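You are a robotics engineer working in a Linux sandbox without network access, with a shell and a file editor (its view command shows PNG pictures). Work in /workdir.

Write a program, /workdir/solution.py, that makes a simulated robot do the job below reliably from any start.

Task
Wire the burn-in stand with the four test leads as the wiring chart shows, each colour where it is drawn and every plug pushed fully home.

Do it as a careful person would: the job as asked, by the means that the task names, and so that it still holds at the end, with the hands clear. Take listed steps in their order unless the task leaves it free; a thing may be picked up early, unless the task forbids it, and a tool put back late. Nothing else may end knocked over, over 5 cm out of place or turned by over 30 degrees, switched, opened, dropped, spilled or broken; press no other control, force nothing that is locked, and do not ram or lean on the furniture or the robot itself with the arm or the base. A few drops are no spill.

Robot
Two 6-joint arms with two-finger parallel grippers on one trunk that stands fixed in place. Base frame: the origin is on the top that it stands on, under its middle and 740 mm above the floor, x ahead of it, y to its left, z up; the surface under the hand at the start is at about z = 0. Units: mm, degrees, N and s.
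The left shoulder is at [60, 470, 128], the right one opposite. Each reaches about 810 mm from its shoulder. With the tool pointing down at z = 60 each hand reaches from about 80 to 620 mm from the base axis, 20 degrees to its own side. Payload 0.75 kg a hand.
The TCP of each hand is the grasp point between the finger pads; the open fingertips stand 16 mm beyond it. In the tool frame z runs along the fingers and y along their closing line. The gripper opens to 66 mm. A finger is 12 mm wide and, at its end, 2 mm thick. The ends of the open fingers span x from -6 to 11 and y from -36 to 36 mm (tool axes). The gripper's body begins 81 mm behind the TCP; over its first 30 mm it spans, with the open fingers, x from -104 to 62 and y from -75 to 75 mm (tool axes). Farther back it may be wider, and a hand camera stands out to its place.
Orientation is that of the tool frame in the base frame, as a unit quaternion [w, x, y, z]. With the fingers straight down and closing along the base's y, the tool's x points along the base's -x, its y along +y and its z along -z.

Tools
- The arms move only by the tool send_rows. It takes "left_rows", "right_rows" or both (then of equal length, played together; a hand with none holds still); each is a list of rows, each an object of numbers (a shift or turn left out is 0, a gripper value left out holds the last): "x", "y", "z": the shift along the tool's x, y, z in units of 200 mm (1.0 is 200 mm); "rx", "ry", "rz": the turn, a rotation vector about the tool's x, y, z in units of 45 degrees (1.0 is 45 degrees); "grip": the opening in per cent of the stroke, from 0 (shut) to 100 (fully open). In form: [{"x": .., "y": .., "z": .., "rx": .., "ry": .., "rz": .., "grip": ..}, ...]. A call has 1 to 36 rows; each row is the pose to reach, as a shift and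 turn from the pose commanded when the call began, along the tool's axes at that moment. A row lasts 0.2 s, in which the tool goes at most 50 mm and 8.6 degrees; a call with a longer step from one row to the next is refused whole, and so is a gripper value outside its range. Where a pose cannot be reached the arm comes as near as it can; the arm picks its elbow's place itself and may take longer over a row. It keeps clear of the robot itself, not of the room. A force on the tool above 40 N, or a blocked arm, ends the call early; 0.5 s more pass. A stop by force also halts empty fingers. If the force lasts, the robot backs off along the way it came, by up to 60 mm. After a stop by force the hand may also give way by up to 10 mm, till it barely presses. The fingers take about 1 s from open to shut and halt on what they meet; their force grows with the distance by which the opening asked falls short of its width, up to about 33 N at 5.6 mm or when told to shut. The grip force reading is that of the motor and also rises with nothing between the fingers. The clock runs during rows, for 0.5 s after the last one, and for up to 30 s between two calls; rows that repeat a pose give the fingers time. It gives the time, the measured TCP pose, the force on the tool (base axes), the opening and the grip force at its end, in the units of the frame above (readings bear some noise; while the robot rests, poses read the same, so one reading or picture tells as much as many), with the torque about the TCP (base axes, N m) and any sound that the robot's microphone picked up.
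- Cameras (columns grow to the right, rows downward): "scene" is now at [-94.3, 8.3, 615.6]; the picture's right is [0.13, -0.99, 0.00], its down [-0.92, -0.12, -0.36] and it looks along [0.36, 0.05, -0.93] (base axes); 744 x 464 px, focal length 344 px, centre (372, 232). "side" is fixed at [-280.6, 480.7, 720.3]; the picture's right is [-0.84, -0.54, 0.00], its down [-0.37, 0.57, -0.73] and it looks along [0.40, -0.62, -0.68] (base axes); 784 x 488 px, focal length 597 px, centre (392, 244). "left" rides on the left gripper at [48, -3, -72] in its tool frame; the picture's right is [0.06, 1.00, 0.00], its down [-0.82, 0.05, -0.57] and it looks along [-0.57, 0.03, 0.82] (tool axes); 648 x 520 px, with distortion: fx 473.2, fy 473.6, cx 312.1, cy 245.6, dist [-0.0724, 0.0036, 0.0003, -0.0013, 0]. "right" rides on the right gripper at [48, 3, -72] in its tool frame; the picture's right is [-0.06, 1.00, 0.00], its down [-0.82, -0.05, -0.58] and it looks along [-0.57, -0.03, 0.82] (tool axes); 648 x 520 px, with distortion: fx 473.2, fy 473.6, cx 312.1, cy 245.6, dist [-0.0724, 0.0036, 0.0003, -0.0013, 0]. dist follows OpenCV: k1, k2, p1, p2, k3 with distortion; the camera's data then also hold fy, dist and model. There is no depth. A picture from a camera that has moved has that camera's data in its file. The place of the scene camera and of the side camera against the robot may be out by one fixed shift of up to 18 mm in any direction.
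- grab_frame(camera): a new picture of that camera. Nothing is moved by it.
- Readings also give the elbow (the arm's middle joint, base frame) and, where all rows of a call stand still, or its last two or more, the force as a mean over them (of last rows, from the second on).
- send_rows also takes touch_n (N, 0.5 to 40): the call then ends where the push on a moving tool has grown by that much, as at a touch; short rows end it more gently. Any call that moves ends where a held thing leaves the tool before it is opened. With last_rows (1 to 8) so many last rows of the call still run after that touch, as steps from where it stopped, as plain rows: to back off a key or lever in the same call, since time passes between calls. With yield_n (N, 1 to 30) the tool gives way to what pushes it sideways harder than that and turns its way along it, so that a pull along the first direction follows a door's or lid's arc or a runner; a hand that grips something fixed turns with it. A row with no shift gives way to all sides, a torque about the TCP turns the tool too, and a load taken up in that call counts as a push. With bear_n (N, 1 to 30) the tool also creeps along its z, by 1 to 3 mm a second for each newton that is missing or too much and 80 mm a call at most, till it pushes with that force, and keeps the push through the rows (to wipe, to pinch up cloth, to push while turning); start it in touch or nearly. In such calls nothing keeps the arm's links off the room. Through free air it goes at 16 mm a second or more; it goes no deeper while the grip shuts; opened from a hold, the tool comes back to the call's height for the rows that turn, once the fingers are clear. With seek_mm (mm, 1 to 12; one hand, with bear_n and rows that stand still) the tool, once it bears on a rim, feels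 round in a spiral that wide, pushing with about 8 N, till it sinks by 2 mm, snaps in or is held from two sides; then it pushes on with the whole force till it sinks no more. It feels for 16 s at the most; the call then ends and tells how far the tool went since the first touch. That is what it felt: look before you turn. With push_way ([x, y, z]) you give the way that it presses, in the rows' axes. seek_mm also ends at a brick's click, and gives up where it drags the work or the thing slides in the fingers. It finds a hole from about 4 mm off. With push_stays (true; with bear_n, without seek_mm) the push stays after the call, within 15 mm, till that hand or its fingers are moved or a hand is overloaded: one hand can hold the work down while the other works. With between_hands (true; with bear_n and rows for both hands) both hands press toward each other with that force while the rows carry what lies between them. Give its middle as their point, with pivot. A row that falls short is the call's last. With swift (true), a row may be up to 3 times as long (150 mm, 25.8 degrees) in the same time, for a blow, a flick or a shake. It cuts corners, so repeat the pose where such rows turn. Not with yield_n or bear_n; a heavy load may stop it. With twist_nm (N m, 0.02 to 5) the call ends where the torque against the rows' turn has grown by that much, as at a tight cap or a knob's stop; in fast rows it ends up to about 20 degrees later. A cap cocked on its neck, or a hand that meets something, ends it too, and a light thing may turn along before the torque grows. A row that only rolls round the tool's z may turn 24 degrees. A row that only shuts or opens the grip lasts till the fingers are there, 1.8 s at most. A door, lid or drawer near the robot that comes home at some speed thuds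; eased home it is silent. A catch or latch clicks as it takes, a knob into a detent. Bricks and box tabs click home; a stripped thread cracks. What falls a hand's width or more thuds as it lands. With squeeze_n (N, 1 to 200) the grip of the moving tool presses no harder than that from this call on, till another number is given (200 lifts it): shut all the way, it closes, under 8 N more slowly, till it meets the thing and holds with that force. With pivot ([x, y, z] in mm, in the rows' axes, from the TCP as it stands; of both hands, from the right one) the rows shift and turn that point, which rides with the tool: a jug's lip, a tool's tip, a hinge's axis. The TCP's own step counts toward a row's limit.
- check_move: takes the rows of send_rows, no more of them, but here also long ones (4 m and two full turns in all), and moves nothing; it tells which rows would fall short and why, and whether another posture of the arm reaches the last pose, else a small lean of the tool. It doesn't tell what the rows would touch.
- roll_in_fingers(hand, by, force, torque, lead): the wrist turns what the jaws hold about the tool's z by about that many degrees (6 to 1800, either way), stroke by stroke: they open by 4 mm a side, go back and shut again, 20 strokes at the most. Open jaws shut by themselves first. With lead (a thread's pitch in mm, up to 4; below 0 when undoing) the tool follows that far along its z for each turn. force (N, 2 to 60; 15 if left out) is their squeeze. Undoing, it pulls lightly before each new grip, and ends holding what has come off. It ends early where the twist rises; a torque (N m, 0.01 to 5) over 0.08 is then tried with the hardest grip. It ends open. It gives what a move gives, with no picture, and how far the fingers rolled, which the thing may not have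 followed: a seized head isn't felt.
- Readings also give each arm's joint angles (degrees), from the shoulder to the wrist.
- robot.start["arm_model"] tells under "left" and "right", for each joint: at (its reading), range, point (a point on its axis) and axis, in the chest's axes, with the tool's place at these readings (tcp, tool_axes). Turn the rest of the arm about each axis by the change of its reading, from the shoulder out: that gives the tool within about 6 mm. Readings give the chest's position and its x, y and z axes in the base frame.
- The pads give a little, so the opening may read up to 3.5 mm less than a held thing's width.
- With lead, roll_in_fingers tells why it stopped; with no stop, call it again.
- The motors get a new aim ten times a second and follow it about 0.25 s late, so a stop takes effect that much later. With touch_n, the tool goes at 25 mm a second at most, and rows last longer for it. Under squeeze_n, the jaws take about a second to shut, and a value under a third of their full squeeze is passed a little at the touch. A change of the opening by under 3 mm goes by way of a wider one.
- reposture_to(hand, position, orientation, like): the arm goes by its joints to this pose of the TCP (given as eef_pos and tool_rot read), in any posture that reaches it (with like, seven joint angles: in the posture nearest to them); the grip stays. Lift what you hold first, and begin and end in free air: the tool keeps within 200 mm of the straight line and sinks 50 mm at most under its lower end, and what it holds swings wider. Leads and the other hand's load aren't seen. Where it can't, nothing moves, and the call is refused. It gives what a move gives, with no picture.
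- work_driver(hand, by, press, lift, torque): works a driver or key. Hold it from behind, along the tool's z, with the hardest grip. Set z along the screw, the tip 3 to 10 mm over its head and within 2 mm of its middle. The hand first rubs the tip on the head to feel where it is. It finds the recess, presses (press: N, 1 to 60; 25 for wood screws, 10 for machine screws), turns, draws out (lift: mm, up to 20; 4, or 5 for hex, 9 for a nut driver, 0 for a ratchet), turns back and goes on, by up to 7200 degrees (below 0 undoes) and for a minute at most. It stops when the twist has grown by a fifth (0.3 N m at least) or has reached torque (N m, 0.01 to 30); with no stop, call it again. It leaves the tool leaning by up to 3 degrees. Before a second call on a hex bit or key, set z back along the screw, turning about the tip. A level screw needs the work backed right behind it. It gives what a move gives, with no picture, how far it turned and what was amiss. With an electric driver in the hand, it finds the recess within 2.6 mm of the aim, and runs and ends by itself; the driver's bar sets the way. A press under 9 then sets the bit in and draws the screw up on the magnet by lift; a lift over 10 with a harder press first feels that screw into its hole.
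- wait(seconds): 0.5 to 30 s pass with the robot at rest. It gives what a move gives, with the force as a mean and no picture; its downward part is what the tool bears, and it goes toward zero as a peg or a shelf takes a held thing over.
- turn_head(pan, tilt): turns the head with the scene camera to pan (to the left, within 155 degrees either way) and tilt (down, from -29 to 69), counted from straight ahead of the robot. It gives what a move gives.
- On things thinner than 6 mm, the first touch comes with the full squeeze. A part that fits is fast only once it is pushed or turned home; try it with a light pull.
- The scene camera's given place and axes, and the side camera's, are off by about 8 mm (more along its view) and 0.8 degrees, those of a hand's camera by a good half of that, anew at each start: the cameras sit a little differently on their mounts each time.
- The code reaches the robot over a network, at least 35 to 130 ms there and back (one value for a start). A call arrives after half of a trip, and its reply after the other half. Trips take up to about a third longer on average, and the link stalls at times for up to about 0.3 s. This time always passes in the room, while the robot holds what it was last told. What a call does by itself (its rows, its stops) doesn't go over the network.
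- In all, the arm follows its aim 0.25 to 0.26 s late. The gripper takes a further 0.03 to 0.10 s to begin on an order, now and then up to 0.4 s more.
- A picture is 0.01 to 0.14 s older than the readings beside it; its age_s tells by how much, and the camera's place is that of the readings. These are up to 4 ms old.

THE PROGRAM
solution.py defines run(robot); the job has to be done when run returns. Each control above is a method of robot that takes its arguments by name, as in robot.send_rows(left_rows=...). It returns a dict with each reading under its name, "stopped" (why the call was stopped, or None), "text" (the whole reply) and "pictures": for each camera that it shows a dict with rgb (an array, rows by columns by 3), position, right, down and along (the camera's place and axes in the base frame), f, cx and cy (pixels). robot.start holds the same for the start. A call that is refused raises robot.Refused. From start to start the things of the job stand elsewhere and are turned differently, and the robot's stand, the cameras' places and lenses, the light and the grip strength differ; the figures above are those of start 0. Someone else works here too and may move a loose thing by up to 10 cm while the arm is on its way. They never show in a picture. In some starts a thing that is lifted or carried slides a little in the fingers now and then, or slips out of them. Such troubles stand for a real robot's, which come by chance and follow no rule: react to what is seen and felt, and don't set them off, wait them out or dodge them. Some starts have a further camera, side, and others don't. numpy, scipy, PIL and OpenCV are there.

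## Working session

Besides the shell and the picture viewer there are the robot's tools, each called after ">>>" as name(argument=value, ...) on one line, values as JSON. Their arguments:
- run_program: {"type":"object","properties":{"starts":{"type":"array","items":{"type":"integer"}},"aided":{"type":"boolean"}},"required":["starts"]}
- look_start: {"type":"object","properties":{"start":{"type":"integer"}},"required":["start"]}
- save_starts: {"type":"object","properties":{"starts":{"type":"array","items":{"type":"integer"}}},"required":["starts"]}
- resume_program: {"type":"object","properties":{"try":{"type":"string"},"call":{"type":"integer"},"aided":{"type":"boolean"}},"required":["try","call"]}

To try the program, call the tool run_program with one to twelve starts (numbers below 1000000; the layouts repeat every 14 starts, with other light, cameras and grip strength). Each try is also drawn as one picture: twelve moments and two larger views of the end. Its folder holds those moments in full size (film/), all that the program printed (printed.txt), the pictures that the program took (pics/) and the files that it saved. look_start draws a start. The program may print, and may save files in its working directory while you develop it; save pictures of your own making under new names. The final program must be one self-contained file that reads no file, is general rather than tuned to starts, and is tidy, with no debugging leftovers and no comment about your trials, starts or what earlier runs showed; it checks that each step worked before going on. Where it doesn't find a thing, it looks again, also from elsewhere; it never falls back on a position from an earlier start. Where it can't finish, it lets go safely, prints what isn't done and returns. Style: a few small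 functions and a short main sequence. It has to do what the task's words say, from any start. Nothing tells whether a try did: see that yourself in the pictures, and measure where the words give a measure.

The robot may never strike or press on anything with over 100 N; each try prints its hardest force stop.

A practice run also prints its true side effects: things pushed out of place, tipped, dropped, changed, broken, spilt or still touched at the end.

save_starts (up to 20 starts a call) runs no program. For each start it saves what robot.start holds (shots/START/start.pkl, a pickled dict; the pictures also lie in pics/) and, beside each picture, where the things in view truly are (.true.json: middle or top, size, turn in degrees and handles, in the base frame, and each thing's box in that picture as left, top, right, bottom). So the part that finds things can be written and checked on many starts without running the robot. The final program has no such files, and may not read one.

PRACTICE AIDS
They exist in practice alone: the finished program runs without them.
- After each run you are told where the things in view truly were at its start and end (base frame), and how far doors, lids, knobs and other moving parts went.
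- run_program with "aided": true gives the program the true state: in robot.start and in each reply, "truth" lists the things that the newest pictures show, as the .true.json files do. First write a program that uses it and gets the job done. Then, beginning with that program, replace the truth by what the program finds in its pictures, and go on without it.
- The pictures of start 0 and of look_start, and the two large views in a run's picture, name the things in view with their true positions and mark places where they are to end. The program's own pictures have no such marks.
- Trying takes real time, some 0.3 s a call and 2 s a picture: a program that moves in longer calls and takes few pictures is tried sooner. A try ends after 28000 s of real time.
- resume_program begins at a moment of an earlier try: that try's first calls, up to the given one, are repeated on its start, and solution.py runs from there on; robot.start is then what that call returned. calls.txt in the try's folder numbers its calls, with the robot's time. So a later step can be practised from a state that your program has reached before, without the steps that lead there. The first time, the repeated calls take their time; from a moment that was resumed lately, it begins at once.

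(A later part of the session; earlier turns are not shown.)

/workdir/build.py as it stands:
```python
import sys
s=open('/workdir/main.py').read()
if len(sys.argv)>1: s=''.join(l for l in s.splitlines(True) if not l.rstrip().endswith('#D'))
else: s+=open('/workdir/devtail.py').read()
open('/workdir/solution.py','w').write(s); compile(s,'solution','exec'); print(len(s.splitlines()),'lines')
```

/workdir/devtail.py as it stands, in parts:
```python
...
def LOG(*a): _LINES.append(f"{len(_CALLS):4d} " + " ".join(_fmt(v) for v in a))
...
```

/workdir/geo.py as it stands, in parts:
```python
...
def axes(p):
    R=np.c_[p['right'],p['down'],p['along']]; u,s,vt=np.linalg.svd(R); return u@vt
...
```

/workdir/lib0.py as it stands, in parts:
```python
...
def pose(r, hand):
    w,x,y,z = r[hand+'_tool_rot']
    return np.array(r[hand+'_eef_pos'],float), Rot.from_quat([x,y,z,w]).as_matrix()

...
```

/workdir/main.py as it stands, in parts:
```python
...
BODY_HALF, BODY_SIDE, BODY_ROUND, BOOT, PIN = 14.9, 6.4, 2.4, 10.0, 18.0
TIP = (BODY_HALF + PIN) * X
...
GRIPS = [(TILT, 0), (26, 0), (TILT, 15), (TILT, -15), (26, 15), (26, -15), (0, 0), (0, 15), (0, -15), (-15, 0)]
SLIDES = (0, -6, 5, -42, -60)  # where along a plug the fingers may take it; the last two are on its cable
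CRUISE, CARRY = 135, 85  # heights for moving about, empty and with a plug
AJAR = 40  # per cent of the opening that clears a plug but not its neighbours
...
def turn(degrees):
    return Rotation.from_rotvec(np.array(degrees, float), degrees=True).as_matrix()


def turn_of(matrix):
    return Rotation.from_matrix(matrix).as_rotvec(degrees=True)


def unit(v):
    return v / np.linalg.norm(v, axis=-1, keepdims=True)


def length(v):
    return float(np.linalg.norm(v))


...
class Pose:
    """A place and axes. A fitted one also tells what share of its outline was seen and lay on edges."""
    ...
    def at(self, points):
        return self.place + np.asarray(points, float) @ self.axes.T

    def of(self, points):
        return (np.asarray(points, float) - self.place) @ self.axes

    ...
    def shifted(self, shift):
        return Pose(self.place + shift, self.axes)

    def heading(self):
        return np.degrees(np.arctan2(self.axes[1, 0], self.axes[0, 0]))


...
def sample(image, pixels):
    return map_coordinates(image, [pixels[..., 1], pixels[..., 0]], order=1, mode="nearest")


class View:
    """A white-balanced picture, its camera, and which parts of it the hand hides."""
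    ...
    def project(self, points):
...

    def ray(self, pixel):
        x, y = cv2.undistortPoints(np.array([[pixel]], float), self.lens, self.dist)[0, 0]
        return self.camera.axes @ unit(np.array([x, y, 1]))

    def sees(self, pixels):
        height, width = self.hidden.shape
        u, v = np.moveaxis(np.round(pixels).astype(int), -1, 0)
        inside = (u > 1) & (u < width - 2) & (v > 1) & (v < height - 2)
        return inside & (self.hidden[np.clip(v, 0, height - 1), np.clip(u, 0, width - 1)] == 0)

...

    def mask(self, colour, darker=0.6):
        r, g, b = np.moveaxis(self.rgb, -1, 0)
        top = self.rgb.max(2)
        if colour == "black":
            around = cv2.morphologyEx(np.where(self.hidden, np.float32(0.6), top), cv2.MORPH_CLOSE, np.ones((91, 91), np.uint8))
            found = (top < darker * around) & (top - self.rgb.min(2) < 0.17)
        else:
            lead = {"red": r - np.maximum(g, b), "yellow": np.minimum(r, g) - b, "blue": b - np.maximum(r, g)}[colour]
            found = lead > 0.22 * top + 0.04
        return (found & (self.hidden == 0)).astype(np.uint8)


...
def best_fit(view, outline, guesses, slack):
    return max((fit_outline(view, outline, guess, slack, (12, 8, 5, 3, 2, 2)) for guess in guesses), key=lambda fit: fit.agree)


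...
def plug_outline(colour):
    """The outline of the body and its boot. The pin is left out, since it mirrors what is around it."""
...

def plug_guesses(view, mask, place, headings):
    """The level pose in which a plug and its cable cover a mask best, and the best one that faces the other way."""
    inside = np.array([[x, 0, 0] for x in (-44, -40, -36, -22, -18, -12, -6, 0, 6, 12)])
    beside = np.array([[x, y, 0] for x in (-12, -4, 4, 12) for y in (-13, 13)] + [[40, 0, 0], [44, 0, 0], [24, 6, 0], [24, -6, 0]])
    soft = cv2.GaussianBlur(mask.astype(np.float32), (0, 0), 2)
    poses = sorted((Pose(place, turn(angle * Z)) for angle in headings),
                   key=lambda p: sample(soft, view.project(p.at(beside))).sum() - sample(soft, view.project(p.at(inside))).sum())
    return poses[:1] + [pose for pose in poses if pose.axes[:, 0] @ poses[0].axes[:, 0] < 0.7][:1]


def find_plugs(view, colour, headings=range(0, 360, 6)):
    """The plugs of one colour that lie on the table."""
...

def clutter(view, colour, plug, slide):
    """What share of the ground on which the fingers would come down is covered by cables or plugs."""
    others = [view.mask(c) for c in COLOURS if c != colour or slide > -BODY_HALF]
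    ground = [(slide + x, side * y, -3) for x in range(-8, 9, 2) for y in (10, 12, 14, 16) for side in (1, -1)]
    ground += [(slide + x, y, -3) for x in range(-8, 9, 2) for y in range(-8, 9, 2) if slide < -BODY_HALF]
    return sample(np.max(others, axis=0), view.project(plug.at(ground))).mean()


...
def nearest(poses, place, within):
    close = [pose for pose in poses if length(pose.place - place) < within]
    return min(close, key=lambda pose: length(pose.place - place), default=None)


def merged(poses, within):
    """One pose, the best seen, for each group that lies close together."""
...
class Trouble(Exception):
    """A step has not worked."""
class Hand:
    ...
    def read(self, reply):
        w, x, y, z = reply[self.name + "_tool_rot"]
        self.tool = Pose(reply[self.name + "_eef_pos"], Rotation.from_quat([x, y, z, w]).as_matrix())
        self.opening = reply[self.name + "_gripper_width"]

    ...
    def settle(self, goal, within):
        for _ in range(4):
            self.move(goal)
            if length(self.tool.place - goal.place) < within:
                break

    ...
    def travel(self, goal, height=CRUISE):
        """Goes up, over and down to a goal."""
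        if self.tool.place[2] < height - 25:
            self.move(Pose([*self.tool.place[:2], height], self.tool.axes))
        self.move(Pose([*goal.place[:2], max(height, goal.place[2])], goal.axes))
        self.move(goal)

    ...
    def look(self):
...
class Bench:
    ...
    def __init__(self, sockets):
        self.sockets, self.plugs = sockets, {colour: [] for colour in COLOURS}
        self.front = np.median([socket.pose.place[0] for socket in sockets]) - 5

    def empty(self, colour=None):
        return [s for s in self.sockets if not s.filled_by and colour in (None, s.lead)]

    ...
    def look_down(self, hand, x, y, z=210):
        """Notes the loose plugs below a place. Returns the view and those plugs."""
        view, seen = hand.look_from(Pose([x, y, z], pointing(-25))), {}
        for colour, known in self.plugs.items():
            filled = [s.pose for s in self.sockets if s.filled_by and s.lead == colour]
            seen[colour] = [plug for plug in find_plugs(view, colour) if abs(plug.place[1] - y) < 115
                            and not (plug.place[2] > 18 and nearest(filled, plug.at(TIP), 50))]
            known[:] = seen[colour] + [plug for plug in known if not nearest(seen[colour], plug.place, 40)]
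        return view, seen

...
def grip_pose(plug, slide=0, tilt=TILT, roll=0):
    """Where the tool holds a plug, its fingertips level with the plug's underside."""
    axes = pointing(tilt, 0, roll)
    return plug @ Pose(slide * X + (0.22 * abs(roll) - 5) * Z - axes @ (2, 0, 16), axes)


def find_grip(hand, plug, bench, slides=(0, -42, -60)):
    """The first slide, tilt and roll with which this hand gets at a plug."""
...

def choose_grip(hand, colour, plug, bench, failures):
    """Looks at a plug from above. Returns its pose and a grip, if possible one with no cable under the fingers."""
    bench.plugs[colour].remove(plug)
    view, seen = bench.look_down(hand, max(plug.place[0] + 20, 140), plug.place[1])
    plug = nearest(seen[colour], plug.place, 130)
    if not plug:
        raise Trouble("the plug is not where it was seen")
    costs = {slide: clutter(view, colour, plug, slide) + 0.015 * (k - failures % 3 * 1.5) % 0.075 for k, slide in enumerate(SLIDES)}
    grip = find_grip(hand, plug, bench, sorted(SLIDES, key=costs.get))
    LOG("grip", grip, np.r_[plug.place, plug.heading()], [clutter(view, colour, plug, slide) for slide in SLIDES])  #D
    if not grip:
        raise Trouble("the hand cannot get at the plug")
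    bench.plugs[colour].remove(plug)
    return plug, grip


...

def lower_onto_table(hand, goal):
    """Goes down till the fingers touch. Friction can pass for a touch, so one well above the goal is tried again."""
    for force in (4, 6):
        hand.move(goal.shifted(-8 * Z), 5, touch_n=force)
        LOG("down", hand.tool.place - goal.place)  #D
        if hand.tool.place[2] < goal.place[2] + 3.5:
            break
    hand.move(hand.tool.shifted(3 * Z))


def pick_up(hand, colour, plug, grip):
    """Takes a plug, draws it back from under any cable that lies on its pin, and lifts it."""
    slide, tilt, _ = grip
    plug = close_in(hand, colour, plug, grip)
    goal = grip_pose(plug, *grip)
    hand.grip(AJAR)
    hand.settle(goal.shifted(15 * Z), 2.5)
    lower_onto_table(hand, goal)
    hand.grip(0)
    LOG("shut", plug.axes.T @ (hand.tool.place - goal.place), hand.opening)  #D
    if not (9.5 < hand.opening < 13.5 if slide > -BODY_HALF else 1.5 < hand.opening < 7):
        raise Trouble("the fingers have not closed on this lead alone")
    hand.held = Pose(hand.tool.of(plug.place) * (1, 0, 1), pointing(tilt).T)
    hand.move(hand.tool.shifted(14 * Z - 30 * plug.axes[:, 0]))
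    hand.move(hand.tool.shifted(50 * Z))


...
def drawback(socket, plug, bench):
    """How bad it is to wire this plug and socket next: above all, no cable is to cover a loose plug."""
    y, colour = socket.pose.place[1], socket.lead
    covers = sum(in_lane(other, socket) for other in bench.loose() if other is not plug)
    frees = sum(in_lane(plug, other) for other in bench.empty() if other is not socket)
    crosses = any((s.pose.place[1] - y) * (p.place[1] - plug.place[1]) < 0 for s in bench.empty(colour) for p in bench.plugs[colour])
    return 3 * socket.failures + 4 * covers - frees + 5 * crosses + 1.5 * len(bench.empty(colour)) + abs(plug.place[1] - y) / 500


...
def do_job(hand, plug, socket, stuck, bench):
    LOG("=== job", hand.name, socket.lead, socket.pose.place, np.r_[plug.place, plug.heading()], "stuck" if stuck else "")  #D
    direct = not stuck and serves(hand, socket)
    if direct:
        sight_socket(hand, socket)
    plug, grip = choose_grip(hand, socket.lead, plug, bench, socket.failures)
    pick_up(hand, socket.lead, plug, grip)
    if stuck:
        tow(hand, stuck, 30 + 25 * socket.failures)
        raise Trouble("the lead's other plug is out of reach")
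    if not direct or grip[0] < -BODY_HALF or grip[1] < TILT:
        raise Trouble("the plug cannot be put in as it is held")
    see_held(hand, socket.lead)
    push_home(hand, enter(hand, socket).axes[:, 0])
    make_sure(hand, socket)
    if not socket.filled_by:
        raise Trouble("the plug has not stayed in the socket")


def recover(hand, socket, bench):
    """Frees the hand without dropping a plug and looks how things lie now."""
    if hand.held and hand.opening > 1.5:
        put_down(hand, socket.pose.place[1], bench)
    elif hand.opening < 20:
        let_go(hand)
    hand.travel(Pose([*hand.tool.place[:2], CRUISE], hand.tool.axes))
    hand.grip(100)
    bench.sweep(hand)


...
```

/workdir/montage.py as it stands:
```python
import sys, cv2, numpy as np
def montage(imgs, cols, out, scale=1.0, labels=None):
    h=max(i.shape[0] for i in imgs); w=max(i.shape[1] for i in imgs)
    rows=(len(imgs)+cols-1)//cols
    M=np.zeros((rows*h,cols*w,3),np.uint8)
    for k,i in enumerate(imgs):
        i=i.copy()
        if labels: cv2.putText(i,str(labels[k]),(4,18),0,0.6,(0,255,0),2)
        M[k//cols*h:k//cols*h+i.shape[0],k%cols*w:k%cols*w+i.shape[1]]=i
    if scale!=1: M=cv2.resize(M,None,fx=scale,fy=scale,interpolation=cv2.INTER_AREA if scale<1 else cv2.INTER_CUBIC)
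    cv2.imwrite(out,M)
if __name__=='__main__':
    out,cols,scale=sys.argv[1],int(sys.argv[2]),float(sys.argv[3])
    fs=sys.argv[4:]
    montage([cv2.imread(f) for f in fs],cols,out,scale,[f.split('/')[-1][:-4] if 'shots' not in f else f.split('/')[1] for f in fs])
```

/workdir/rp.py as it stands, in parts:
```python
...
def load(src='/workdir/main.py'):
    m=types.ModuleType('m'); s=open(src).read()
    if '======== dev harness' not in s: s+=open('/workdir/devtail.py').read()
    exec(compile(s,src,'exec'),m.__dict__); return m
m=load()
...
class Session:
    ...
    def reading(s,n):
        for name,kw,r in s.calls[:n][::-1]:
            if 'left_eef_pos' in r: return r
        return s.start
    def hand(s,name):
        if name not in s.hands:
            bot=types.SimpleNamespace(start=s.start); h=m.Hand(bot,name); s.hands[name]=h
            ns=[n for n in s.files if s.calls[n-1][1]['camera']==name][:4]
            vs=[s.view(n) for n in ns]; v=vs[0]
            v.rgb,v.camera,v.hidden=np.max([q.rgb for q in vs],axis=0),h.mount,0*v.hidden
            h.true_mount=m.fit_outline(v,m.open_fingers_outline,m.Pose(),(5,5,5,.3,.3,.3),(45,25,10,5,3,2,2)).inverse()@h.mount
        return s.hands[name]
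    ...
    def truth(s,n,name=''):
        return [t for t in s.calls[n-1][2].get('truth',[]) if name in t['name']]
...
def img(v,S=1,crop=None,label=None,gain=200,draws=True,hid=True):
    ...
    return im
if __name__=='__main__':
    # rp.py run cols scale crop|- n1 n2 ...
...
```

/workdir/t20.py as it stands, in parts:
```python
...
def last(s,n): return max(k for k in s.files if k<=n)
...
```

```bash
cd /workdir; for r in "388 399" "597 608" "732 743"; do set -- $r; awk -v a=$1 -v b=$2 '$1>=a && $1<=b' runs/019_start6/log.txt | cut -c1-170; done; echo; awk '$1>=387 && $1<=393' runs/019_start7/log.txt | cut -c1-170
python3 - <<'E'
from rp import *
s=Session('019_start5')
for n in range(235,244):
    name,kw,r=s.calls[n-1]; print(n,name,{k:v for k,v in kw.items() if 'rows' not in k}, r.get('right_eef_pos'), r.get('right_contact_force'), r.get('stopped'), [l for l in r['text'].split('\n') if 'short' in l or 'reach' in l][:2])
s=Session('019_start0')
for n in range(130,136):
    name,kw,r=s.calls[n-1]; print(n,name,{k:v for k,v in kw.items() if 'rows' not in k}, r.get('right_eef_pos'), r.get('right_contact_force'), r.get('stopped'))
E
awk '$1>=118 && $1<=141' runs/019_start0/log.txt | cut -c1-200
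```

```text
 388 grip (-42 0 0) [151.1 -284.9 -1.7 13.7] (0.12 0.11 0.11 0.00 0.00)
 391 plug 60 [150.0 -282.2 4.5] [0.9 -2.0 14.0] 0.97 1.00
 393 plug 25 [149.2 -282.5 5.0] [0.9 -2.4 14.1] 0.97 1.00
 396 down [0.1 -0.4 1.7]
 398 shut [-0.5 -0.8 3.4] 1.20
 398 TROUBLE the fingers have not closed on this lead alone
 597 grip (-42 0 0) [151.2 -285.1 -1.2 14.8] (0.12 0.10 0.11 0.00 0.01)
 600 plug 60 [150.3 -282.3 4.2] [1.4 -1.8 15.2] 0.94 1.00
 602 plug 25 [149.1 -282.6 5.2] [1.0 -2.5 15.2] 0.96 1.00
 605 down [-0.3 0.4 1.9]
 607 shut [-1.0 -0.4 3.3] 1.20
 607 TROUBLE the fingers have not closed on this lead alone
 732 grip (-42 18 0) [154.6 -273.6 -2.0 -69.1] (0.00 0.00 0.00 0.00 0.00)
 735 plug 60 [152.3 -274.7 5.4] [-0.1 -1.5 -68.6] 1.00 1.00
 737 plug 25 [151.3 -273.7 6.9] [-0.1 0.1 -68.8] 0.96 1.00
 740 down [-0.0 -0.3 0.3]
 742 shut [1.8 -1.2 1.2] 1.20
 742 TROUBLE the fingers have not closed on this lead alone

 387 grip (0 18 0) [68.3 222.8 5.8 79.2] (0.00 0.00 0.00 0.00 0.00)
 390 plug 60 [72.9 226.2 6.4] [0.6 -1.5 79.7] 1.00 1.00
 393 TROUBLE the plug is no longer where it was
235 send_rows {} [64.3, -321.5, 54.6] [0.6, 1.1, -0.4] None []
236 send_rows {} [75.2, -339.4, 36.1] [-0.7, 2.5, -1.8] None ["right hand out of reach, approached as far as the arm can: row 2 (row 2: the arm would meet the robot's body; short by 8.0 mm and 0.0 degrees)"]
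237 send_rows {} [75.3, -339.6, 36.0] [-0.2, 1.7, -1.0] None ["right hand out of reach, approached as far as the arm can: row 1 (row 1: the arm would meet the robot's body; short by 10.0 mm and 0.0 degrees)"]
238 send_rows {} [75.3, -339.7, 36.0] [-0.9, 1.4, -0.3] None ["right hand out of reach, approached as far as the arm can: row 1 (row 1: the arm would meet the robot's body; short by 9.0 mm and 0.0 degrees)"]
239 send_rows {} [75.3, -339.8, 36.0] [-0.3, 2.5, -1.4] None ["right hand out of reach, approached as far as the arm can: row 1 (row 1: the arm would meet the robot's body; short by 9.0 mm and 0.0 degrees)"]
240 send_rows {'touch_n': 4} [75.5, -339.0, 35.2] [-0.9, 0.7, 0.1] None ["right hand out of reach, approached as far as the arm can: row 1 (row 1: the arm would meet the robot's body; short by 5.0 mm and 0.0 degrees)"]
241 send_rows {'touch_n': 6} [75.5, -339.1, 35.2] [-0.5, 1.6, -0.1] None ["right hand out of reach, approached as far as the arm can: row 1 (row 1: the arm would meet the robot's body; short by 5.0 mm and 0.0 degrees)"]
242 send_rows {} [75.5, -339.2, 35.2] [-0.3, 1.2, -0.6] None []
243 send_rows {} [75.7, -339.4, 35.1] [-0.2, 2.4, -1.0] None []
130 grab_frame {'camera': 'right'} None None None
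131 send_rows {'bear_n': 10, 'push_way': [-0.9405171899707115, -0.009604228963636979, 0.3396103269272139], 'seek_mm': 5} [278.6, -354.9, 50.4] [0.1, 1.0, 2.3] stopped in row 10 (right hand): it sank and bears again, or is held from two sides; the commanded pose is now the measured one
132 grab_frame {'camera': 'right'} None None None
133 send_rows {'bear_n': 14, 'push_way': [-0.9482985179991213, -0.013424402040363981, 0.3170957366325302], 'yield_n': 2} [279.8, -354.5, 48.8] [0.0, -0.6, 6.0] stopped in row 10 (right hand): the force on the tool passed its limit at 40 N (the readings are from after the stop); the commanded pose is now the measured one
134 send_rows {'bear_n': 16, 'push_way': [-0.961770873481448, -0.017690192892572006, 0.2732834499163005], 'yield_n': 2} [279.8, -354.8, 49.7] [-5.8, 3.0, -7.2] None
135 send_rows {'bear_n': 8, 'push_way': [-0.9507789354597639, -0.008731534076574905, 0.3097469551079835], 'yield_n': 2} [279.9, -354.7, 49.6] [-11.9, 1.4, -0.3] None
 120 held [3.0 -0.1 11.8] [-0.5 19.7 -0.2] 0.97 0.96
 120 track tip [-37.3 -3.1 2.1] turn [0.5 -0.3 -0.2] [296.9 -354.3 36.9] 1.00 1.00
 122 held [3.0 -0.1 11.8] [-0.4 19.7 -0.1] 0.97 0.97
 122 track tip [-20.8 -4.2 -3.6] turn [-0.7 0.4 -0.3] [296.6 -354.1 36.8] 1.00 0.80
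 124 held [3.1 -0.1 11.6] [-0.2 20.1 -0.2] 0.96 0.97
 124 track tip [-4.2 -0.0 -1.5] turn [-0.2 0.3 0.4] [295.8 -354.1 36.8] 1.00 0.53
 126 held [3.0 -0.1 11.8] [-0.5 19.4 -0.2] 0.97 0.97
 126 track tip [-3.9 0.9 1.2] turn [0.3 -0.2 0.0] [295.6 -354.3 36.9] 1.00 0.48
 128 held [3.1 -0.1 11.6] [-0.5 20.1 -0.1] 0.97 0.97
 128 track tip [-3.5 -0.6 -1.7] turn [-0.2 0.1 -0.2] [296.0 -354.4 36.8] 1.00 0.50
 130 held [3.0 -0.1 11.8] [-0.2 19.4 -0.2] 0.97 0.97
 130 track tip [-3.2 0.3 -0.0] turn [0.2 0.0 0.3] [295.5 -354.3 37.0] 1.00 0.47
 131   . {bear_n: 10, seek_mm: 5} [278.6 -354.9 50.4] F [0.1 1.0 2.3] 11.90 (heard: snap) stopped in row 10 (right hand): it sank and bears again, or is held from two sides; the commanded pose is now 
 132 held [3.0 -0.1 11.7] [-0.3 19.4 -0.2] 0.94 0.97
 132 track tip [16.7 0.1 0.4] turn [-0.1 1.4 0.5] [295.3 -354.3 36.7] 1.00 0.16
 133   . {bear_n: 14} [279.8 -354.5 48.8] F [0.0 -0.6 6.0] 11.90 () stopped in row 10 (right hand): the force on the tool passed its limit at 40 N (the readings are from after the stop); the commanded
 134   . {bear_n: 16} [279.8 -354.8 49.7] F [-5.8 3.0 -7.2] 11.90 () 
 135   . {bear_n: 8} [279.9 -354.7 49.6] F [-11.9 1.4 -0.3] 11.90 () 
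 136   . {bear_n: 2} [279.8 -354.9 49.2] F [0.1 3.7 -5.6] 11.90 () 
 141 seated [-0.7 -0.0 -0.1] 0.99 [0.9 0.0 1.0] 1.00 0.69
```

```bash
cd /workdir && cat > t22.py <<'E'
# collect views (look-down & close-in) with truth -> det.pkl
from rp import *
import pickle,sys,os
items=pickle.load(open('det.pkl','rb')) if os.path.exists('det.pkl') else []
have={(i['run']) for i in items}
for run in sys.argv[1:]:
    if run in have: continue
    s=Session(run); last={}
    for n in sorted(s.files):
        cam=s.calls[n-1][1]['camera']; r=s.reading(n)
        if n<30 or r[cam+'_gripper_width']<60: continue
        v=s.view(n); t=v.hand.tool
        down=abs(t.axes[0,2]+0.42)<0.06 and t.place[2]>150 and n>60
        close=t.place[2]<85 and t.place[0]<275
        if not(down or close): continue
        tr=[(q['name'].split()[0],q['centre'],q['yaw']+90) for q in s.truth(n,' plug')]
        key=(cam,down,tuple(np.round(t.place/12)),tuple((a,tuple(np.round(np.array(b)/4))) for a,b,c in tr if abs(b[1]-t.place[1])<150))
        if key in last: continue
        last[key]=1
        items.append(dict(run=run,n=n,down=down,truth=tr,tool=(t.place,t.axes),cam=(v.camera.place,v.camera.axes),lens=v.lens,dist=v.dist,hidden=np.packbits(v.hidden),file=s.files[n]))
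pickle.dump(items,open('det.pkl','wb')); print(len(items),sum(i['down'] for i in items))
E
cat > t23.py <<'E'
from rp import *
import pickle,sys,time
from multiprocessing import Pool
items=pickle.load(open('det.pkl','rb'))
def view(it):
    a=it['cam'][1]
    v=m.View(dict(rgb=cv2.imread(it['file'])[:,:,::-1],f=it['lens'][0,0],fy=it['lens'][1,1],cx=it['lens'][0,2],cy=it['lens'][1,2],dist=it['dist'],position=it['cam'][0],right=a[:,0],down=a[:,1],along=a[:,2]))
    v.hidden=np.unpackbits(it['hidden'])[:520*648].reshape(520,648); return v
def test(k):
    it=items[k]; v=view(it); out=[]; y=it['tool'][0][1]
    for c in m.COLOURS:
        tr=[(np.array(p),h) for a,p,h in it['truth'] if a==c]
        if it['down']:
            found=m.find_plugs(v,c); want=[(p,h) for p,h in tr if p[2]<16 and abs(p[1]-y)<90]
        else:
            want=[(p,h) for p,h in tr if p[2]<16 and m.length(p[:2]-it['tool'][0][:2])<50]
            if not want: continue
            want=[min(want,key=lambda w:m.length(w[0][:2]-it['tool'][0][:2]))]
            found=m.find_plugs(v,c,want[0][1]+np.arange(-20,21,5))
        for p,h in want:
            P=m.Pose(p,m.turn(h*m.Z))
            if not v.sees(v.project(P.at([(x,yy,0) for x in (-35,0,30) for yy in (-18,18)]))).all(): continue
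            f=m.nearest(found,p,35)
            out.append((k,c,'miss' if not f else 'flip' if abs((f.heading()-h+180)%360-180)>15 else 'ok',p,f and (f.agree,f.seen,f.place[2])))
        for f in found:
            if not any(m.length(f.place-p)<38 for p,h in tr): out.append((k,c,'false',f.place,(f.agree,f.seen,f.place[2])))
            elif it['down'] and not any(m.length(f.place-p)<38 for p,h in tr if p[2]<16) and f.place[2]<18: out.append((k,c,'inserted',f.place,(f.agree,f.seen,f.place[2])))
    return out
if __name__=='__main__':
    t=time.time()
    with Pool(2) as p: res=sum(p.map(test,range(len(items)),8),[])
    from collections import Counter
    print(time.time()-t,sorted(Counter((items[r[0]]['down'],r[1],r[2]) for r in res).items()))
    bad=[r for r in res if r[2]!='ok']; pickle.dump(res,open('det_res.pkl','wb'))
    ims=[]
    for k,c,kind,p,f in [b for b in bad if len(sys.argv)<2 or b[2] in sys.argv[1:]][:48]:
        v=view(items[k]); u=v.project(p); u=np.array([648,520])-u
        r=70 if items[k]['down'] else 130
        im=img(v,1,None,None); im=cv2.copyMakeBorder(im,200,200,200,200,cv2.BORDER_CONSTANT); u=np.clip(u,-50,[690,560]).astype(int)+200
        im=cv2.resize(im[u[1]-r:u[1]+r,u[0]-r:u[0]+r],(190,190)); cv2.putText(im,f'{k} {c[:3]} {kind}',(3,14),0,.5,(0,255,255),2)
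        if f: cv2.putText(im,'%.2f %.2f %.0f'%f,(3,184),0,.45,(0,255,0),1)
        ims.append(im)
    if ims: montage(ims,8,'v/a.png',1)
E
rm -f det.pkl; python3 t22.py 016_start0 016_start5 016_start6 016_start7 019_start0 019_start5 019_start6 019_start7 && OMP_NUM_THREADS=1 python3 t23.py
```

```text
384 248
38.45961904525757 [((np.False_, 'black', 'ok'), 18), ((np.False_, 'blue', 'ok'), 24), ((np.False_, 'red', 'ok'), 18), ((np.False_, 'yellow', 'ok'), 35), ((True, 'black', 'false'), 2), ((True, 'black', 'flip'), 1), ((True, 'black', 'miss'), 5), ((True, 'black', 'ok'), 41), ((True, 'blue', 'false'), 3), ((True, 'blue', 'inserted'), 4), ((True, 'blue', 'miss'), 1), ((True, 'blue', 'ok'), 63), ((True, 'red', 'false'), 9), ((True, 'red', 'miss'), 11), ((True, 'red', 'ok'), 51), ((True, 'yellow', 'false'), 2), ((True, 'yellow', 'flip'), 3), ((True, 'yellow', 'inserted'), 7), ((True, 'yellow', 'ok'), 80)]
```

View /workdir/v/a.png

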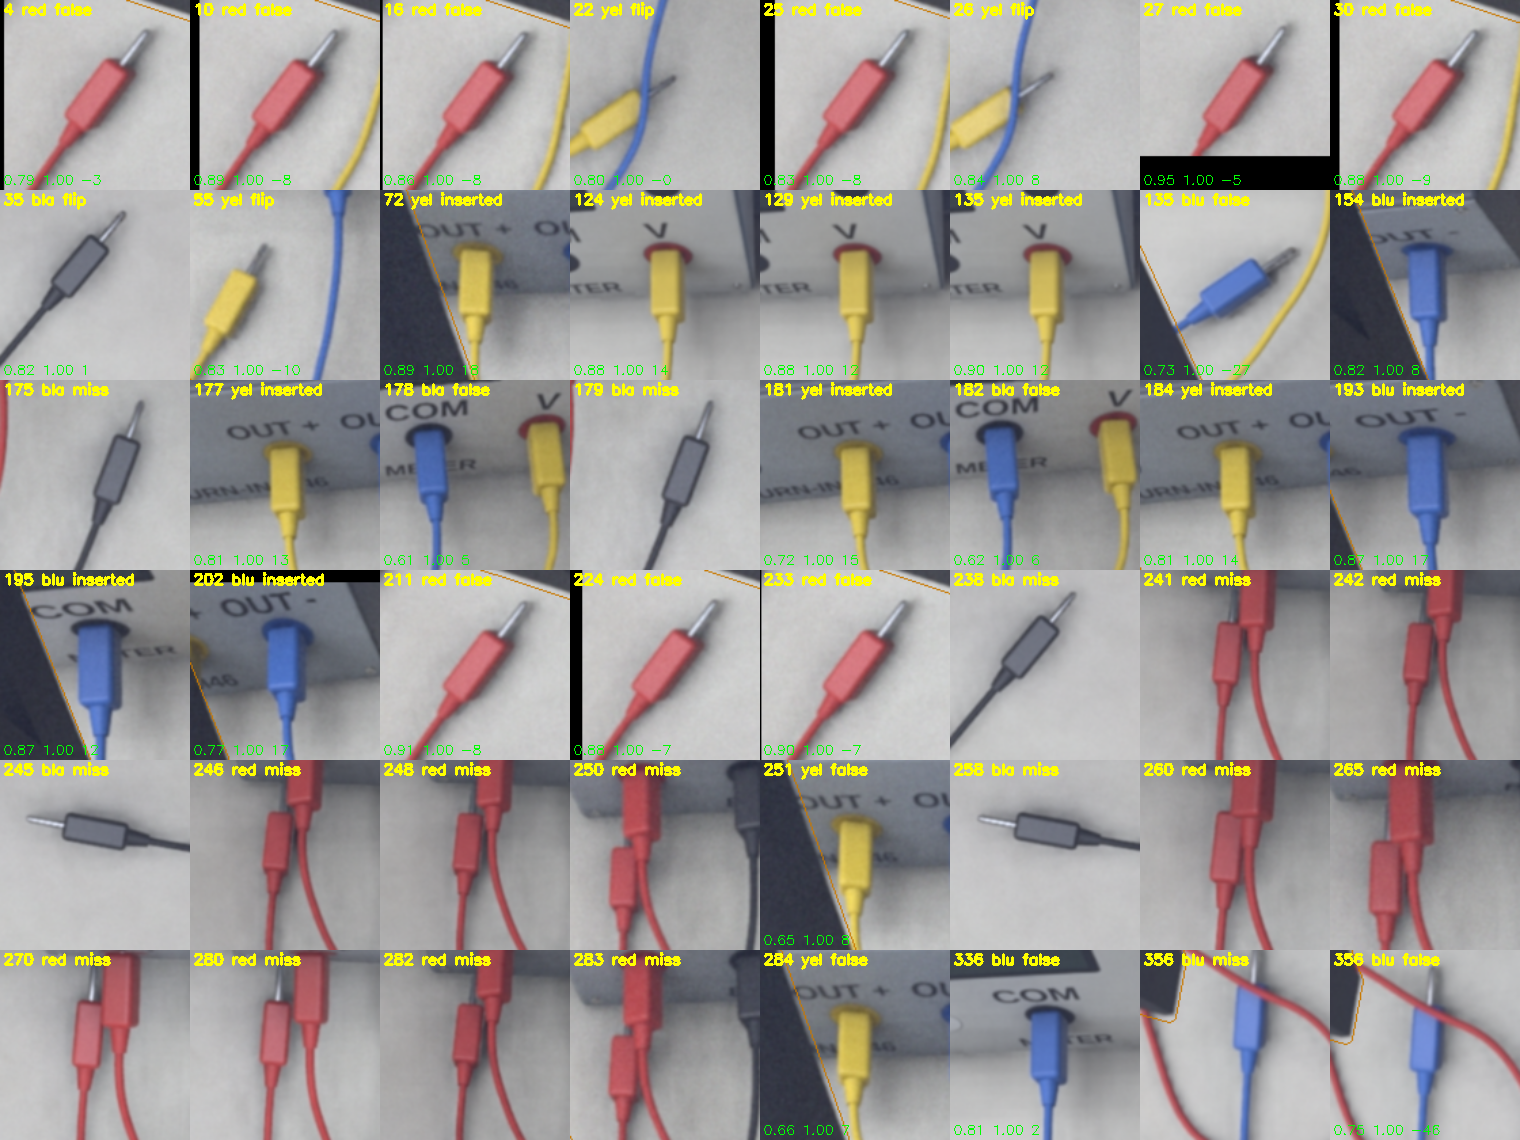

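```bash
cd /workdir && cp main.py main_v2.py && python3 - <<'E'
s=open('main.py').read()
a=s.index('def plug_guesses'); b=s.index('def clutter')
new='''def cover(view, mask, places, axes):
    """How well plugs at these places, with their cables, cover a mask and leave its surroundings bare."""
    inside = np.array([[x, 0, 0] for x in (-44, -40, -36, -22, -18, -12, -6, 0, 6, 12)] + [[x, y, 0] for x in (-11, 11) for y in (-4, 4)])
    beside = np.array([[x, y, 0] for x in (-12, -4, 4, 12) for y in (-11, 11)] + [[x, y, 0] for x in (-21, 21) for y in (-6, 6)] + [[40, 0, 0], [44, 0, 0]])
    on, off = (sample(mask, view.project(places[..., None, :] + points @ axes.T)).mean(-1) for points in (inside, beside))
    return on - off


def thick_patches(view, mask):
    """The table's points under each patch of a mask that is about as thick as a plug or two."""
    rows, columns = np.indices(mask.shape)
    sink = -np.stack([columns, rows, np.ones_like(rows)], -1) @ (view.camera.axes @ np.linalg.inv(view.lens))[2]
    height = view.camera.place[2] - BODY_SIDE
    scale = height / np.maximum(sink, 1e-3) / view.lens[0, 0]
    thick = (cv2.distanceTransform(mask, cv2.DIST_L2, 5) * scale > 4.6) & (sink > 0.3)
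    count, labels = cv2.connectedComponents(thick.astype(np.uint8))
    for patch in (labels == k for k in range(1, count)):
        if 10 < (scale[patch] ** 2).sum() < 900:
            rays = view.ray(np.argwhere(patch)[::patch.sum() // 60 + 1, ::-1])
            yield view.camera.place - rays * height / rays[:, 2:]


def find_plugs(view, colour, headings=range(0, 360, 6)):
    """The plugs of one colour that lie on the table."""
    mask = cv2.morphologyEx(view.mask(colour), cv2.MORPH_CLOSE, np.ones((5, 5), np.uint8))
    soft = cv2.GaussianBlur(mask.astype(np.float32), (0, 0), 2)
    turns = np.array([turn(angle * Z) for angle in headings])
    found = []
    for places in thick_patches(view, mask):
        while len(places) > 3:
            scores = np.array([cover(view, soft, places, axes) for axes in turns])
            order = np.argsort(-scores.max(1))
            ways = [order[0]] + [k for k in order if turns[k, :, 0] @ turns[order[0], :, 0] < 0.7][:1]
            guesses = [Pose(places[scores[k].argmax()], turns[k]) for k in ways]
            fits = [best_fit(view, plug_outline(colour), [guess], (12, 12, 12, 4, 4, 30)) for guess in guesses]
            plug = max(fits, key=lambda fit: fit.agree + cover(view, soft, fit.place, fit.axes))
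            if plug.agree * plug.seen > 0.6:
                found.append(plug)
            places = places[np.any(np.abs(guesses[0].of(places)) > (24, 8, 99), axis=1)]
    return merged(found, 11)


'''
s=s[:a]+new+s[b:]
s=s.replace('''    def ray(self, pixel):
        x, y = cv2.undistortPoints(np.array([[pixel]], float), self.lens, self.dist)[0, 0]
        return self.camera.axes @ unit(np.array([x, y, 1]))
''','''    def ray(self, pixels):
        flat = cv2.undistortPoints(np.array(pixels, float).reshape(-1, 1, 2), self.lens, self.dist)[:, 0]
        return unit(np.c_[flat, np.ones(len(flat))] @ self.camera.axes.T).reshape(np.shape(pixels)[:-1] + (3,))
''')
s=s.replace('def mask(self, colour, darker=0.6)','def mask(self, colour, darker=0.7)')
open('main.py','w').write(s)
s=open('t23.py').read()
s=s.replace("m.length(f.place-p)<38 for p,h in tr):","m.length((f.place-p)[:2])<48 for p,h in tr):").replace("f.place[2]<18","f.place[2]<9").replace("m.length(f.place-p)<38 for p,h in tr if p[2]<16","m.length(f.place-p)<48 for p,h in tr if p[2]<16").replace("        for f in found:\n","        for f in [f for f in found if f.place[0]<300]:\n")
open('t23.py','w').write(s)
E
OMP_NUM_THREADS=1 python3 t23.py && echo done
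```

```text
77.20994114875793 [((np.False_, 'black', 'false'), 1), ((np.False_, 'black', 'miss'), 2), ((np.False_, 'black', 'ok'), 16), ((np.False_, 'blue', 'ok'), 24), ((np.False_, 'red', 'ok'), 18), ((np.False_, 'yellow', 'ok'), 35), ((True, 'black', 'false'), 12), ((True, 'black', 'inserted'), 4), ((True, 'black', 'ok'), 47), ((True, 'blue', 'inserted'), 1), ((True, 'blue', 'miss'), 1), ((True, 'blue', 'ok'), 63), ((True, 'red', 'miss'), 3), ((True, 'red', 'ok'), 59), ((True, 'yellow', 'inserted'), 1), ((True, 'yellow', 'miss'), 2), ((True, 'yellow', 'ok'), 81)]
done
```

View /workdir/v/a.png

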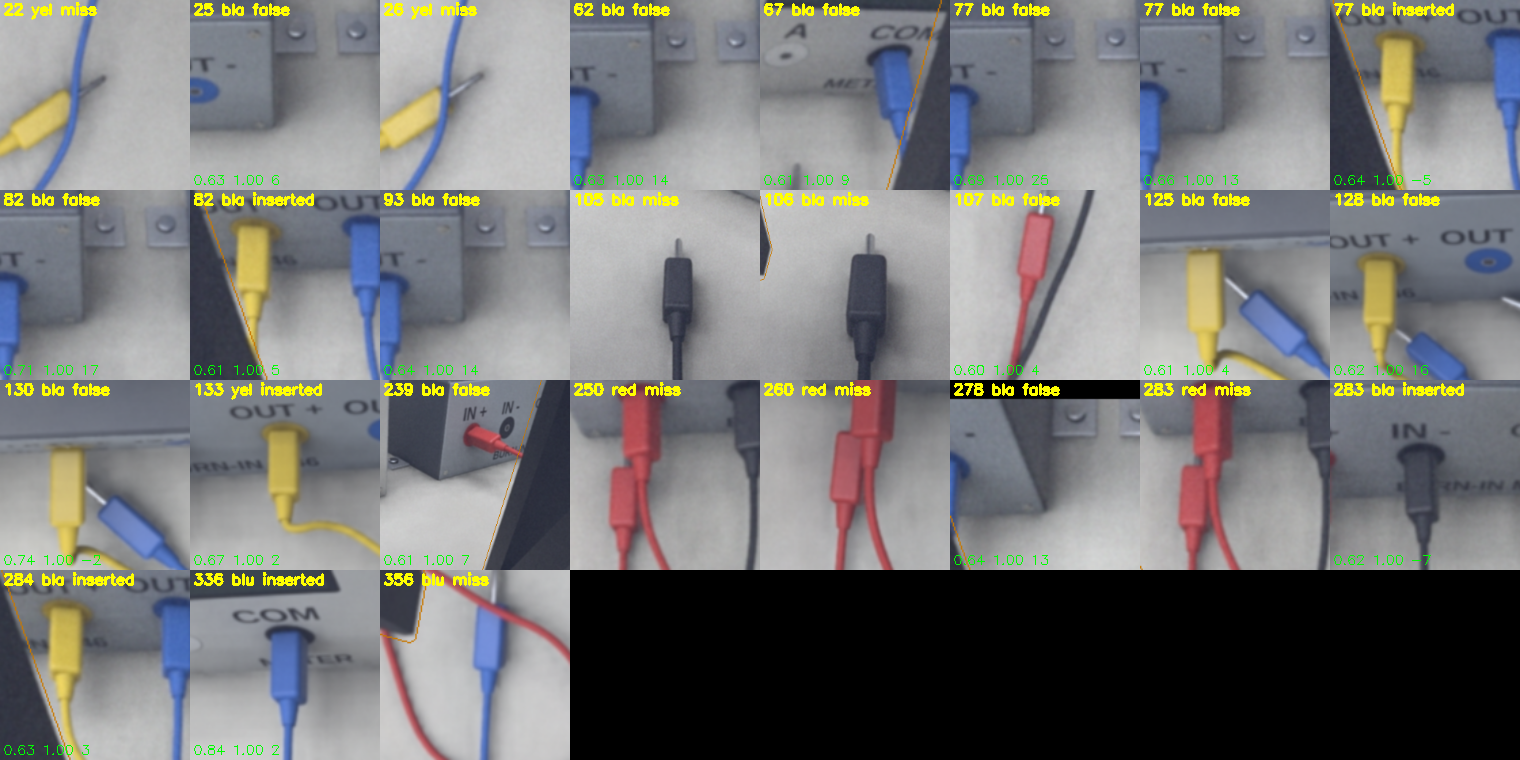

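```bash
cd /workdir && python3 - <<'E'
s=open('main.py').read()
a=s.index('def find_plugs'); b=s.index('def clutter')
new='''def fit_plug(view, colour, mask, places, turns):
    """The best first guess at a plug among these places and turns, and the fit from it or from its reverse."""
    scores = np.array([cover(view, mask, places, axes) for axes in turns])
    order = np.argsort(-scores.max(1))
    ways = [order[0]] + [k for k in order if turns[k][:, 0] @ turns[order[0]][:, 0] < 0.7][:1]
    guesses = [Pose(places[scores[k].argmax()], turns[k]) for k in ways]
    fits = [best_fit(view, plug_outline(colour), [guess], (12, 12, 12, 4, 4, 30)) for guess in guesses]
    return guesses[0], max(fits, key=lambda fit: fit.agree + cover(view, mask, fit.place, fit.axes))


def find_plugs(view, colour, headings=range(0, 360, 6)):
    """The plugs of one colour that lie on the table."""
    found, turns = [], [turn(angle * Z) for angle in headings]
    for darker in (0.57, 0.7) if colour == "black" else (1,):
        mask = cv2.morphologyEx(view.mask(colour, darker), cv2.MORPH_CLOSE, np.ones((5, 5), np.uint8))
        soft = cv2.GaussianBlur(mask.astype(np.float32), (0, 0), 2)
        for places in thick_patches(view, mask):
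            while len(places) > 3:
                guess, plug = fit_plug(view, colour, soft, places, turns)
                plug.cover = cover(view, soft, plug.place, plug.axes)
                if plug.agree * plug.seen > 0.6:
                    found.append(plug)
                places = places[np.any(np.abs(guess.of(places)) > (24, 8, 99), axis=1)]
    return merged(found, 11)


'''
s=s[:a]+new+s[b:]
s=s.replace('def mask(self, colour, darker=0.7)','def mask(self, colour, darker=0.6)')
open('main.py','w').write(s)
s=open('t23.py').read()
s=s.replace("f.agree,f.seen,","f.agree*f.seen,f.cover,").replace("m.nearest(found,p,35)","m.nearest(found,p,47)")
open('t23.py','w').write(s)
E
OMP_NUM_THREADS=1 python3 t23.py && python3 - <<'E'
import pickle,numpy as np
r=pickle.load(open('/workdir/det_res.pkl','rb'))
for kind in ('ok','false','inserted','flip'):
    for black in (True,False):
        a=np.array([x[4] for x in r if x[2]==kind and (x[1]=='black')==black])
        if len(a): 
            o=np.argsort(a[:,0]+a[:,1]); 
            print(kind,'black' if black else 'col',len(a),[tuple(np.round(q,2).tolist()) for q in (a[o][:9] if kind=='ok' else a[o][::-1][:9])], 'z',np.percentile(a[:,2],[0,5,50,95,100]).round())
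E
```

```text
95.56479740142822 [((np.False_, 'black', 'false'), 1), ((np.False_, 'black', 'ok'), 18), ((np.False_, 'blue', 'ok'), 24), ((np.False_, 'red', 'ok'), 18), ((np.False_, 'yellow', 'ok'), 35), ((True, 'black', 'false'), 15), ((True, 'black', 'inserted'), 4), ((True, 'black', 'ok'), 47), ((True, 'blue', 'inserted'), 1), ((True, 'blue', 'ok'), 64), ((True, 'red', 'miss'), 3), ((True, 'red', 'ok'), 59), ((True, 'yellow', 'inserted'), 1), ((True, 'yellow', 'ok'), 83)]
ok black 65 [(1.0, 0.75, -2.32), (1.0, 0.76, -1.77), (1.0, 0.77, -1.03), (0.95, 0.82, 5.07), (1.0, 0.78, 4.48), (1.0, 0.79, 4.82), (0.9, 0.9, 6.33), (1.0, 0.82, -2.12), (1.0, 0.83, 4.03)] z [-2. -1.  4.  7.  8.]
ok col 283 [(0.66, 0.59, -1.74), (0.68, 0.6, 2.95), (0.76, 0.7, -5.68), (0.87, 0.66, -7.17), (0.65, 0.93, -20.79), (0.65, 0.96, -1.11), (0.93, 0.71, -7.78), (0.97, 0.68, -8.17), (0.94, 0.71, -8.42)] z [-32.  -7.  -0.   6.  14.]
false black 16 [(0.74, 0.6, -1.58), (0.66, 0.66, 18.68), (0.69, 0.59, 25.16), (0.66, 0.6, 12.54), (0.71, 0.55, 16.57), (0.64, 0.61, 12.54), (0.61, 0.57, 8.79), (0.62, 0.54, 15.94), (0.63, 0.52, 6.43)] z [-2. -1. 11. 20. 25.]
inserted black 4 [(0.61, 0.53, 4.61), (0.63, 0.43, 3.37), (0.64, 0.33, -5.51), (0.62, 0.25, -7.31)] z [-7. -7. -1.  4.  5.]
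inserted col 2 [(0.84, 0.87, 2.16), (0.67, 0.62, 1.97)] z [2. 2. 2. 2. 2.]
```

```bash
cd /workdir && python3 - <<'E'
s=open('main.py').read()
def rep(a,b):
    global s
    assert s.count(a)==1,(s.count(a),a); s=s.replace(a,b)
rep('''                plug.cover = cover(view, soft, plug.place, plug.axes)
                if plug.agree * plug.seen > 0.6:
''','''                if plug.agree * plug.seen > max(0.6, (1.45 if colour == "black" else 1.2) - cover(view, soft, plug.place, plug.axes)):
''')
rep('''SLIDES = (0, -6, 5, -42, -60)  # where along a plug the fingers may take it; the last two are on its cable
''','''# Where along a plug the fingers may take it, and how much speaks against that. The last two are on its cable.
SLIDES = {0: 0.0, -6: 0.01, 5: 0.01, -42: 0.08, -60: 0.09}
''')
rep('''        self.front = np.median([socket.pose.place[0] for socket in sockets]) - 5
''','''        self.front = np.median([socket.pose.place[0] for socket in sockets]) - 5
        self.tried = []  # the place and slide of every grip so far
''')
rep('''            seen[colour] = [plug for plug in find_plugs(view, colour) if abs(plug.place[1] - y) < 115
                            and not (plug.place[2] > 18 and nearest(filled, plug.at(TIP), 50))]
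''','''            seen[colour] = [on_table(plug, view.camera.place) for plug in find_plugs(view, colour)
                            if abs(plug.place[1] - y) < 115 and plug.place[0] < self.front + 5
                            and not (plug.place[2] > 9 and nearest(filled, plug.at(TIP), 50))]
''')
rep('''def clutter(view''','''def on_table(plug, eye):
    """A plug's pose moved along the line of sight onto the table, since its distance is seen poorly from afar."""
    ray = plug.place - eye
    return Pose(eye + ray * (BODY_SIDE - eye[2]) / ray[2], turn(plug.heading() * Z))


def clutter(view''')
a=s.index('def choose_grip'); b=s.index('def lower_onto_table')
s=s[:a]+'''def rank_slides(hand, colour, plug, bench):
    """Looks at a plug from above. Returns its pose and the slides, first those with no cable under the fingers."""
    bench.plugs[colour].remove(plug)
    x, y = max(plug.place[0] + 20, 140), plug.place[1]
    for viewpoint in ((x, y), (x - 45, y + 45, 180), (x - 45, y - 45, 180)):
        view, seen = bench.look_down(hand, *viewpoint)
        if found := nearest(seen[colour], plug.place, 50):
            bench.plugs[colour].remove(found)
            tried = [slide for place, slide in bench.tried if length(place - found.place) < 35]
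            LOG("clutter", np.r_[found.place, found.heading()], [clutter(view, colour, found, slide) for slide in SLIDES])  #D
            return found, sorted(SLIDES, key=lambda s: SLIDES[s] + clutter(view, colour, found, s) + 0.05 * tried.count(s))
    raise Trouble("the plug is not where it was seen")


def close_in(hand, colour, plug, bench):
    """Comes down to just above a plug. Returns its pose as seen from there and a grip that suits it."""
    plug, slides = rank_slides(hand, colour, plug, bench)
    grip = None
    for stage, (back, up) in enumerate([(35, 60)] + [(8, 25)] * 3):
        grip, last = find_grip(hand, plug, bench, slides), grip
        LOG("grip", grip)  #D
        if not grip:
            raise Trouble("the hand cannot get at the plug")
        if grip == last and stage > 1:
            break
        if not stage:
            bench.tried.append((plug.place, grip[0]))
        goal = grip_pose(plug, *grip).shifted(up * Z - max(back + grip[0], 0) * plug.axes[:, 0])
        hand.settle(goal, 4) if stage else hand.travel(goal)
        plug = nearest(find_plugs(hand.look(), colour, plug.heading() + np.arange(-20, 21, 5)), plug.place, 40)
        if not plug or plug.place[2] > 25:
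            raise Trouble("the plug no longer lies where it was")
        LOG("plug", up, plug.place, turn_of(plug.axes), plug.agree, plug.seen)  #D
    return plug, grip


'''+s[b:]
rep('''    slide, tilt, _ = grip
    plug = close_in(hand, colour, plug, grip)
''','''    slide, tilt, _ = grip
''')
rep('def pick_up(hand, colour, plug, grip):','def pick_up(hand, plug, grip):')
rep('else 1.5 < hand.opening < 7)','else 0.5 < hand.opening < 7)')
rep('hand.held and hand.opening > 1.5','hand.held and hand.opening > 0.5')
rep('''    plug, grip = choose_grip(hand, socket.lead, plug, bench, socket.failures)
    pick_up(hand, socket.lead, plug, grip)
''','''    plug, grip = close_in(hand, socket.lead, plug, bench)
    pick_up(hand, plug, grip)
''')
rep('''    return 3 * socket.failures + 4 * covers - frees + 5 * crosses + 1.5 * len(bench.empty(colour)) + abs(plug.place[1] - y) / 500
''','''    doubtful = plug.place[0] > bench.front - 25
    return (3 * (socket.failures + doubtful) + 4 * covers - frees + 5 * crosses
            + 1.5 * len(bench.empty(colour)) + abs(plug.place[1] - y) / 500)
''')
open('main.py','w').write(s)
s=open('t23.py').read()
s=s.replace("f.cover,","f.seen,")
open('t23.py','w').write(s)
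E
OMP_NUM_THREADS=1 python3 t23.py; python3 build.py
```

```text
96.95022487640381 [((np.False_, 'black', 'ok'), 18), ((np.False_, 'blue', 'ok'), 24), ((np.False_, 'red', 'ok'), 18), ((np.False_, 'yellow', 'ok'), 35), ((True, 'black', 'ok'), 47), ((True, 'blue', 'inserted'), 1), ((True, 'blue', 'ok'), 64), ((True, 'red', 'miss'), 3), ((True, 'red', 'ok'), 59), ((True, 'yellow', 'inserted'), 1), ((True, 'yellow', 'ok'), 83)]
929 lines
```

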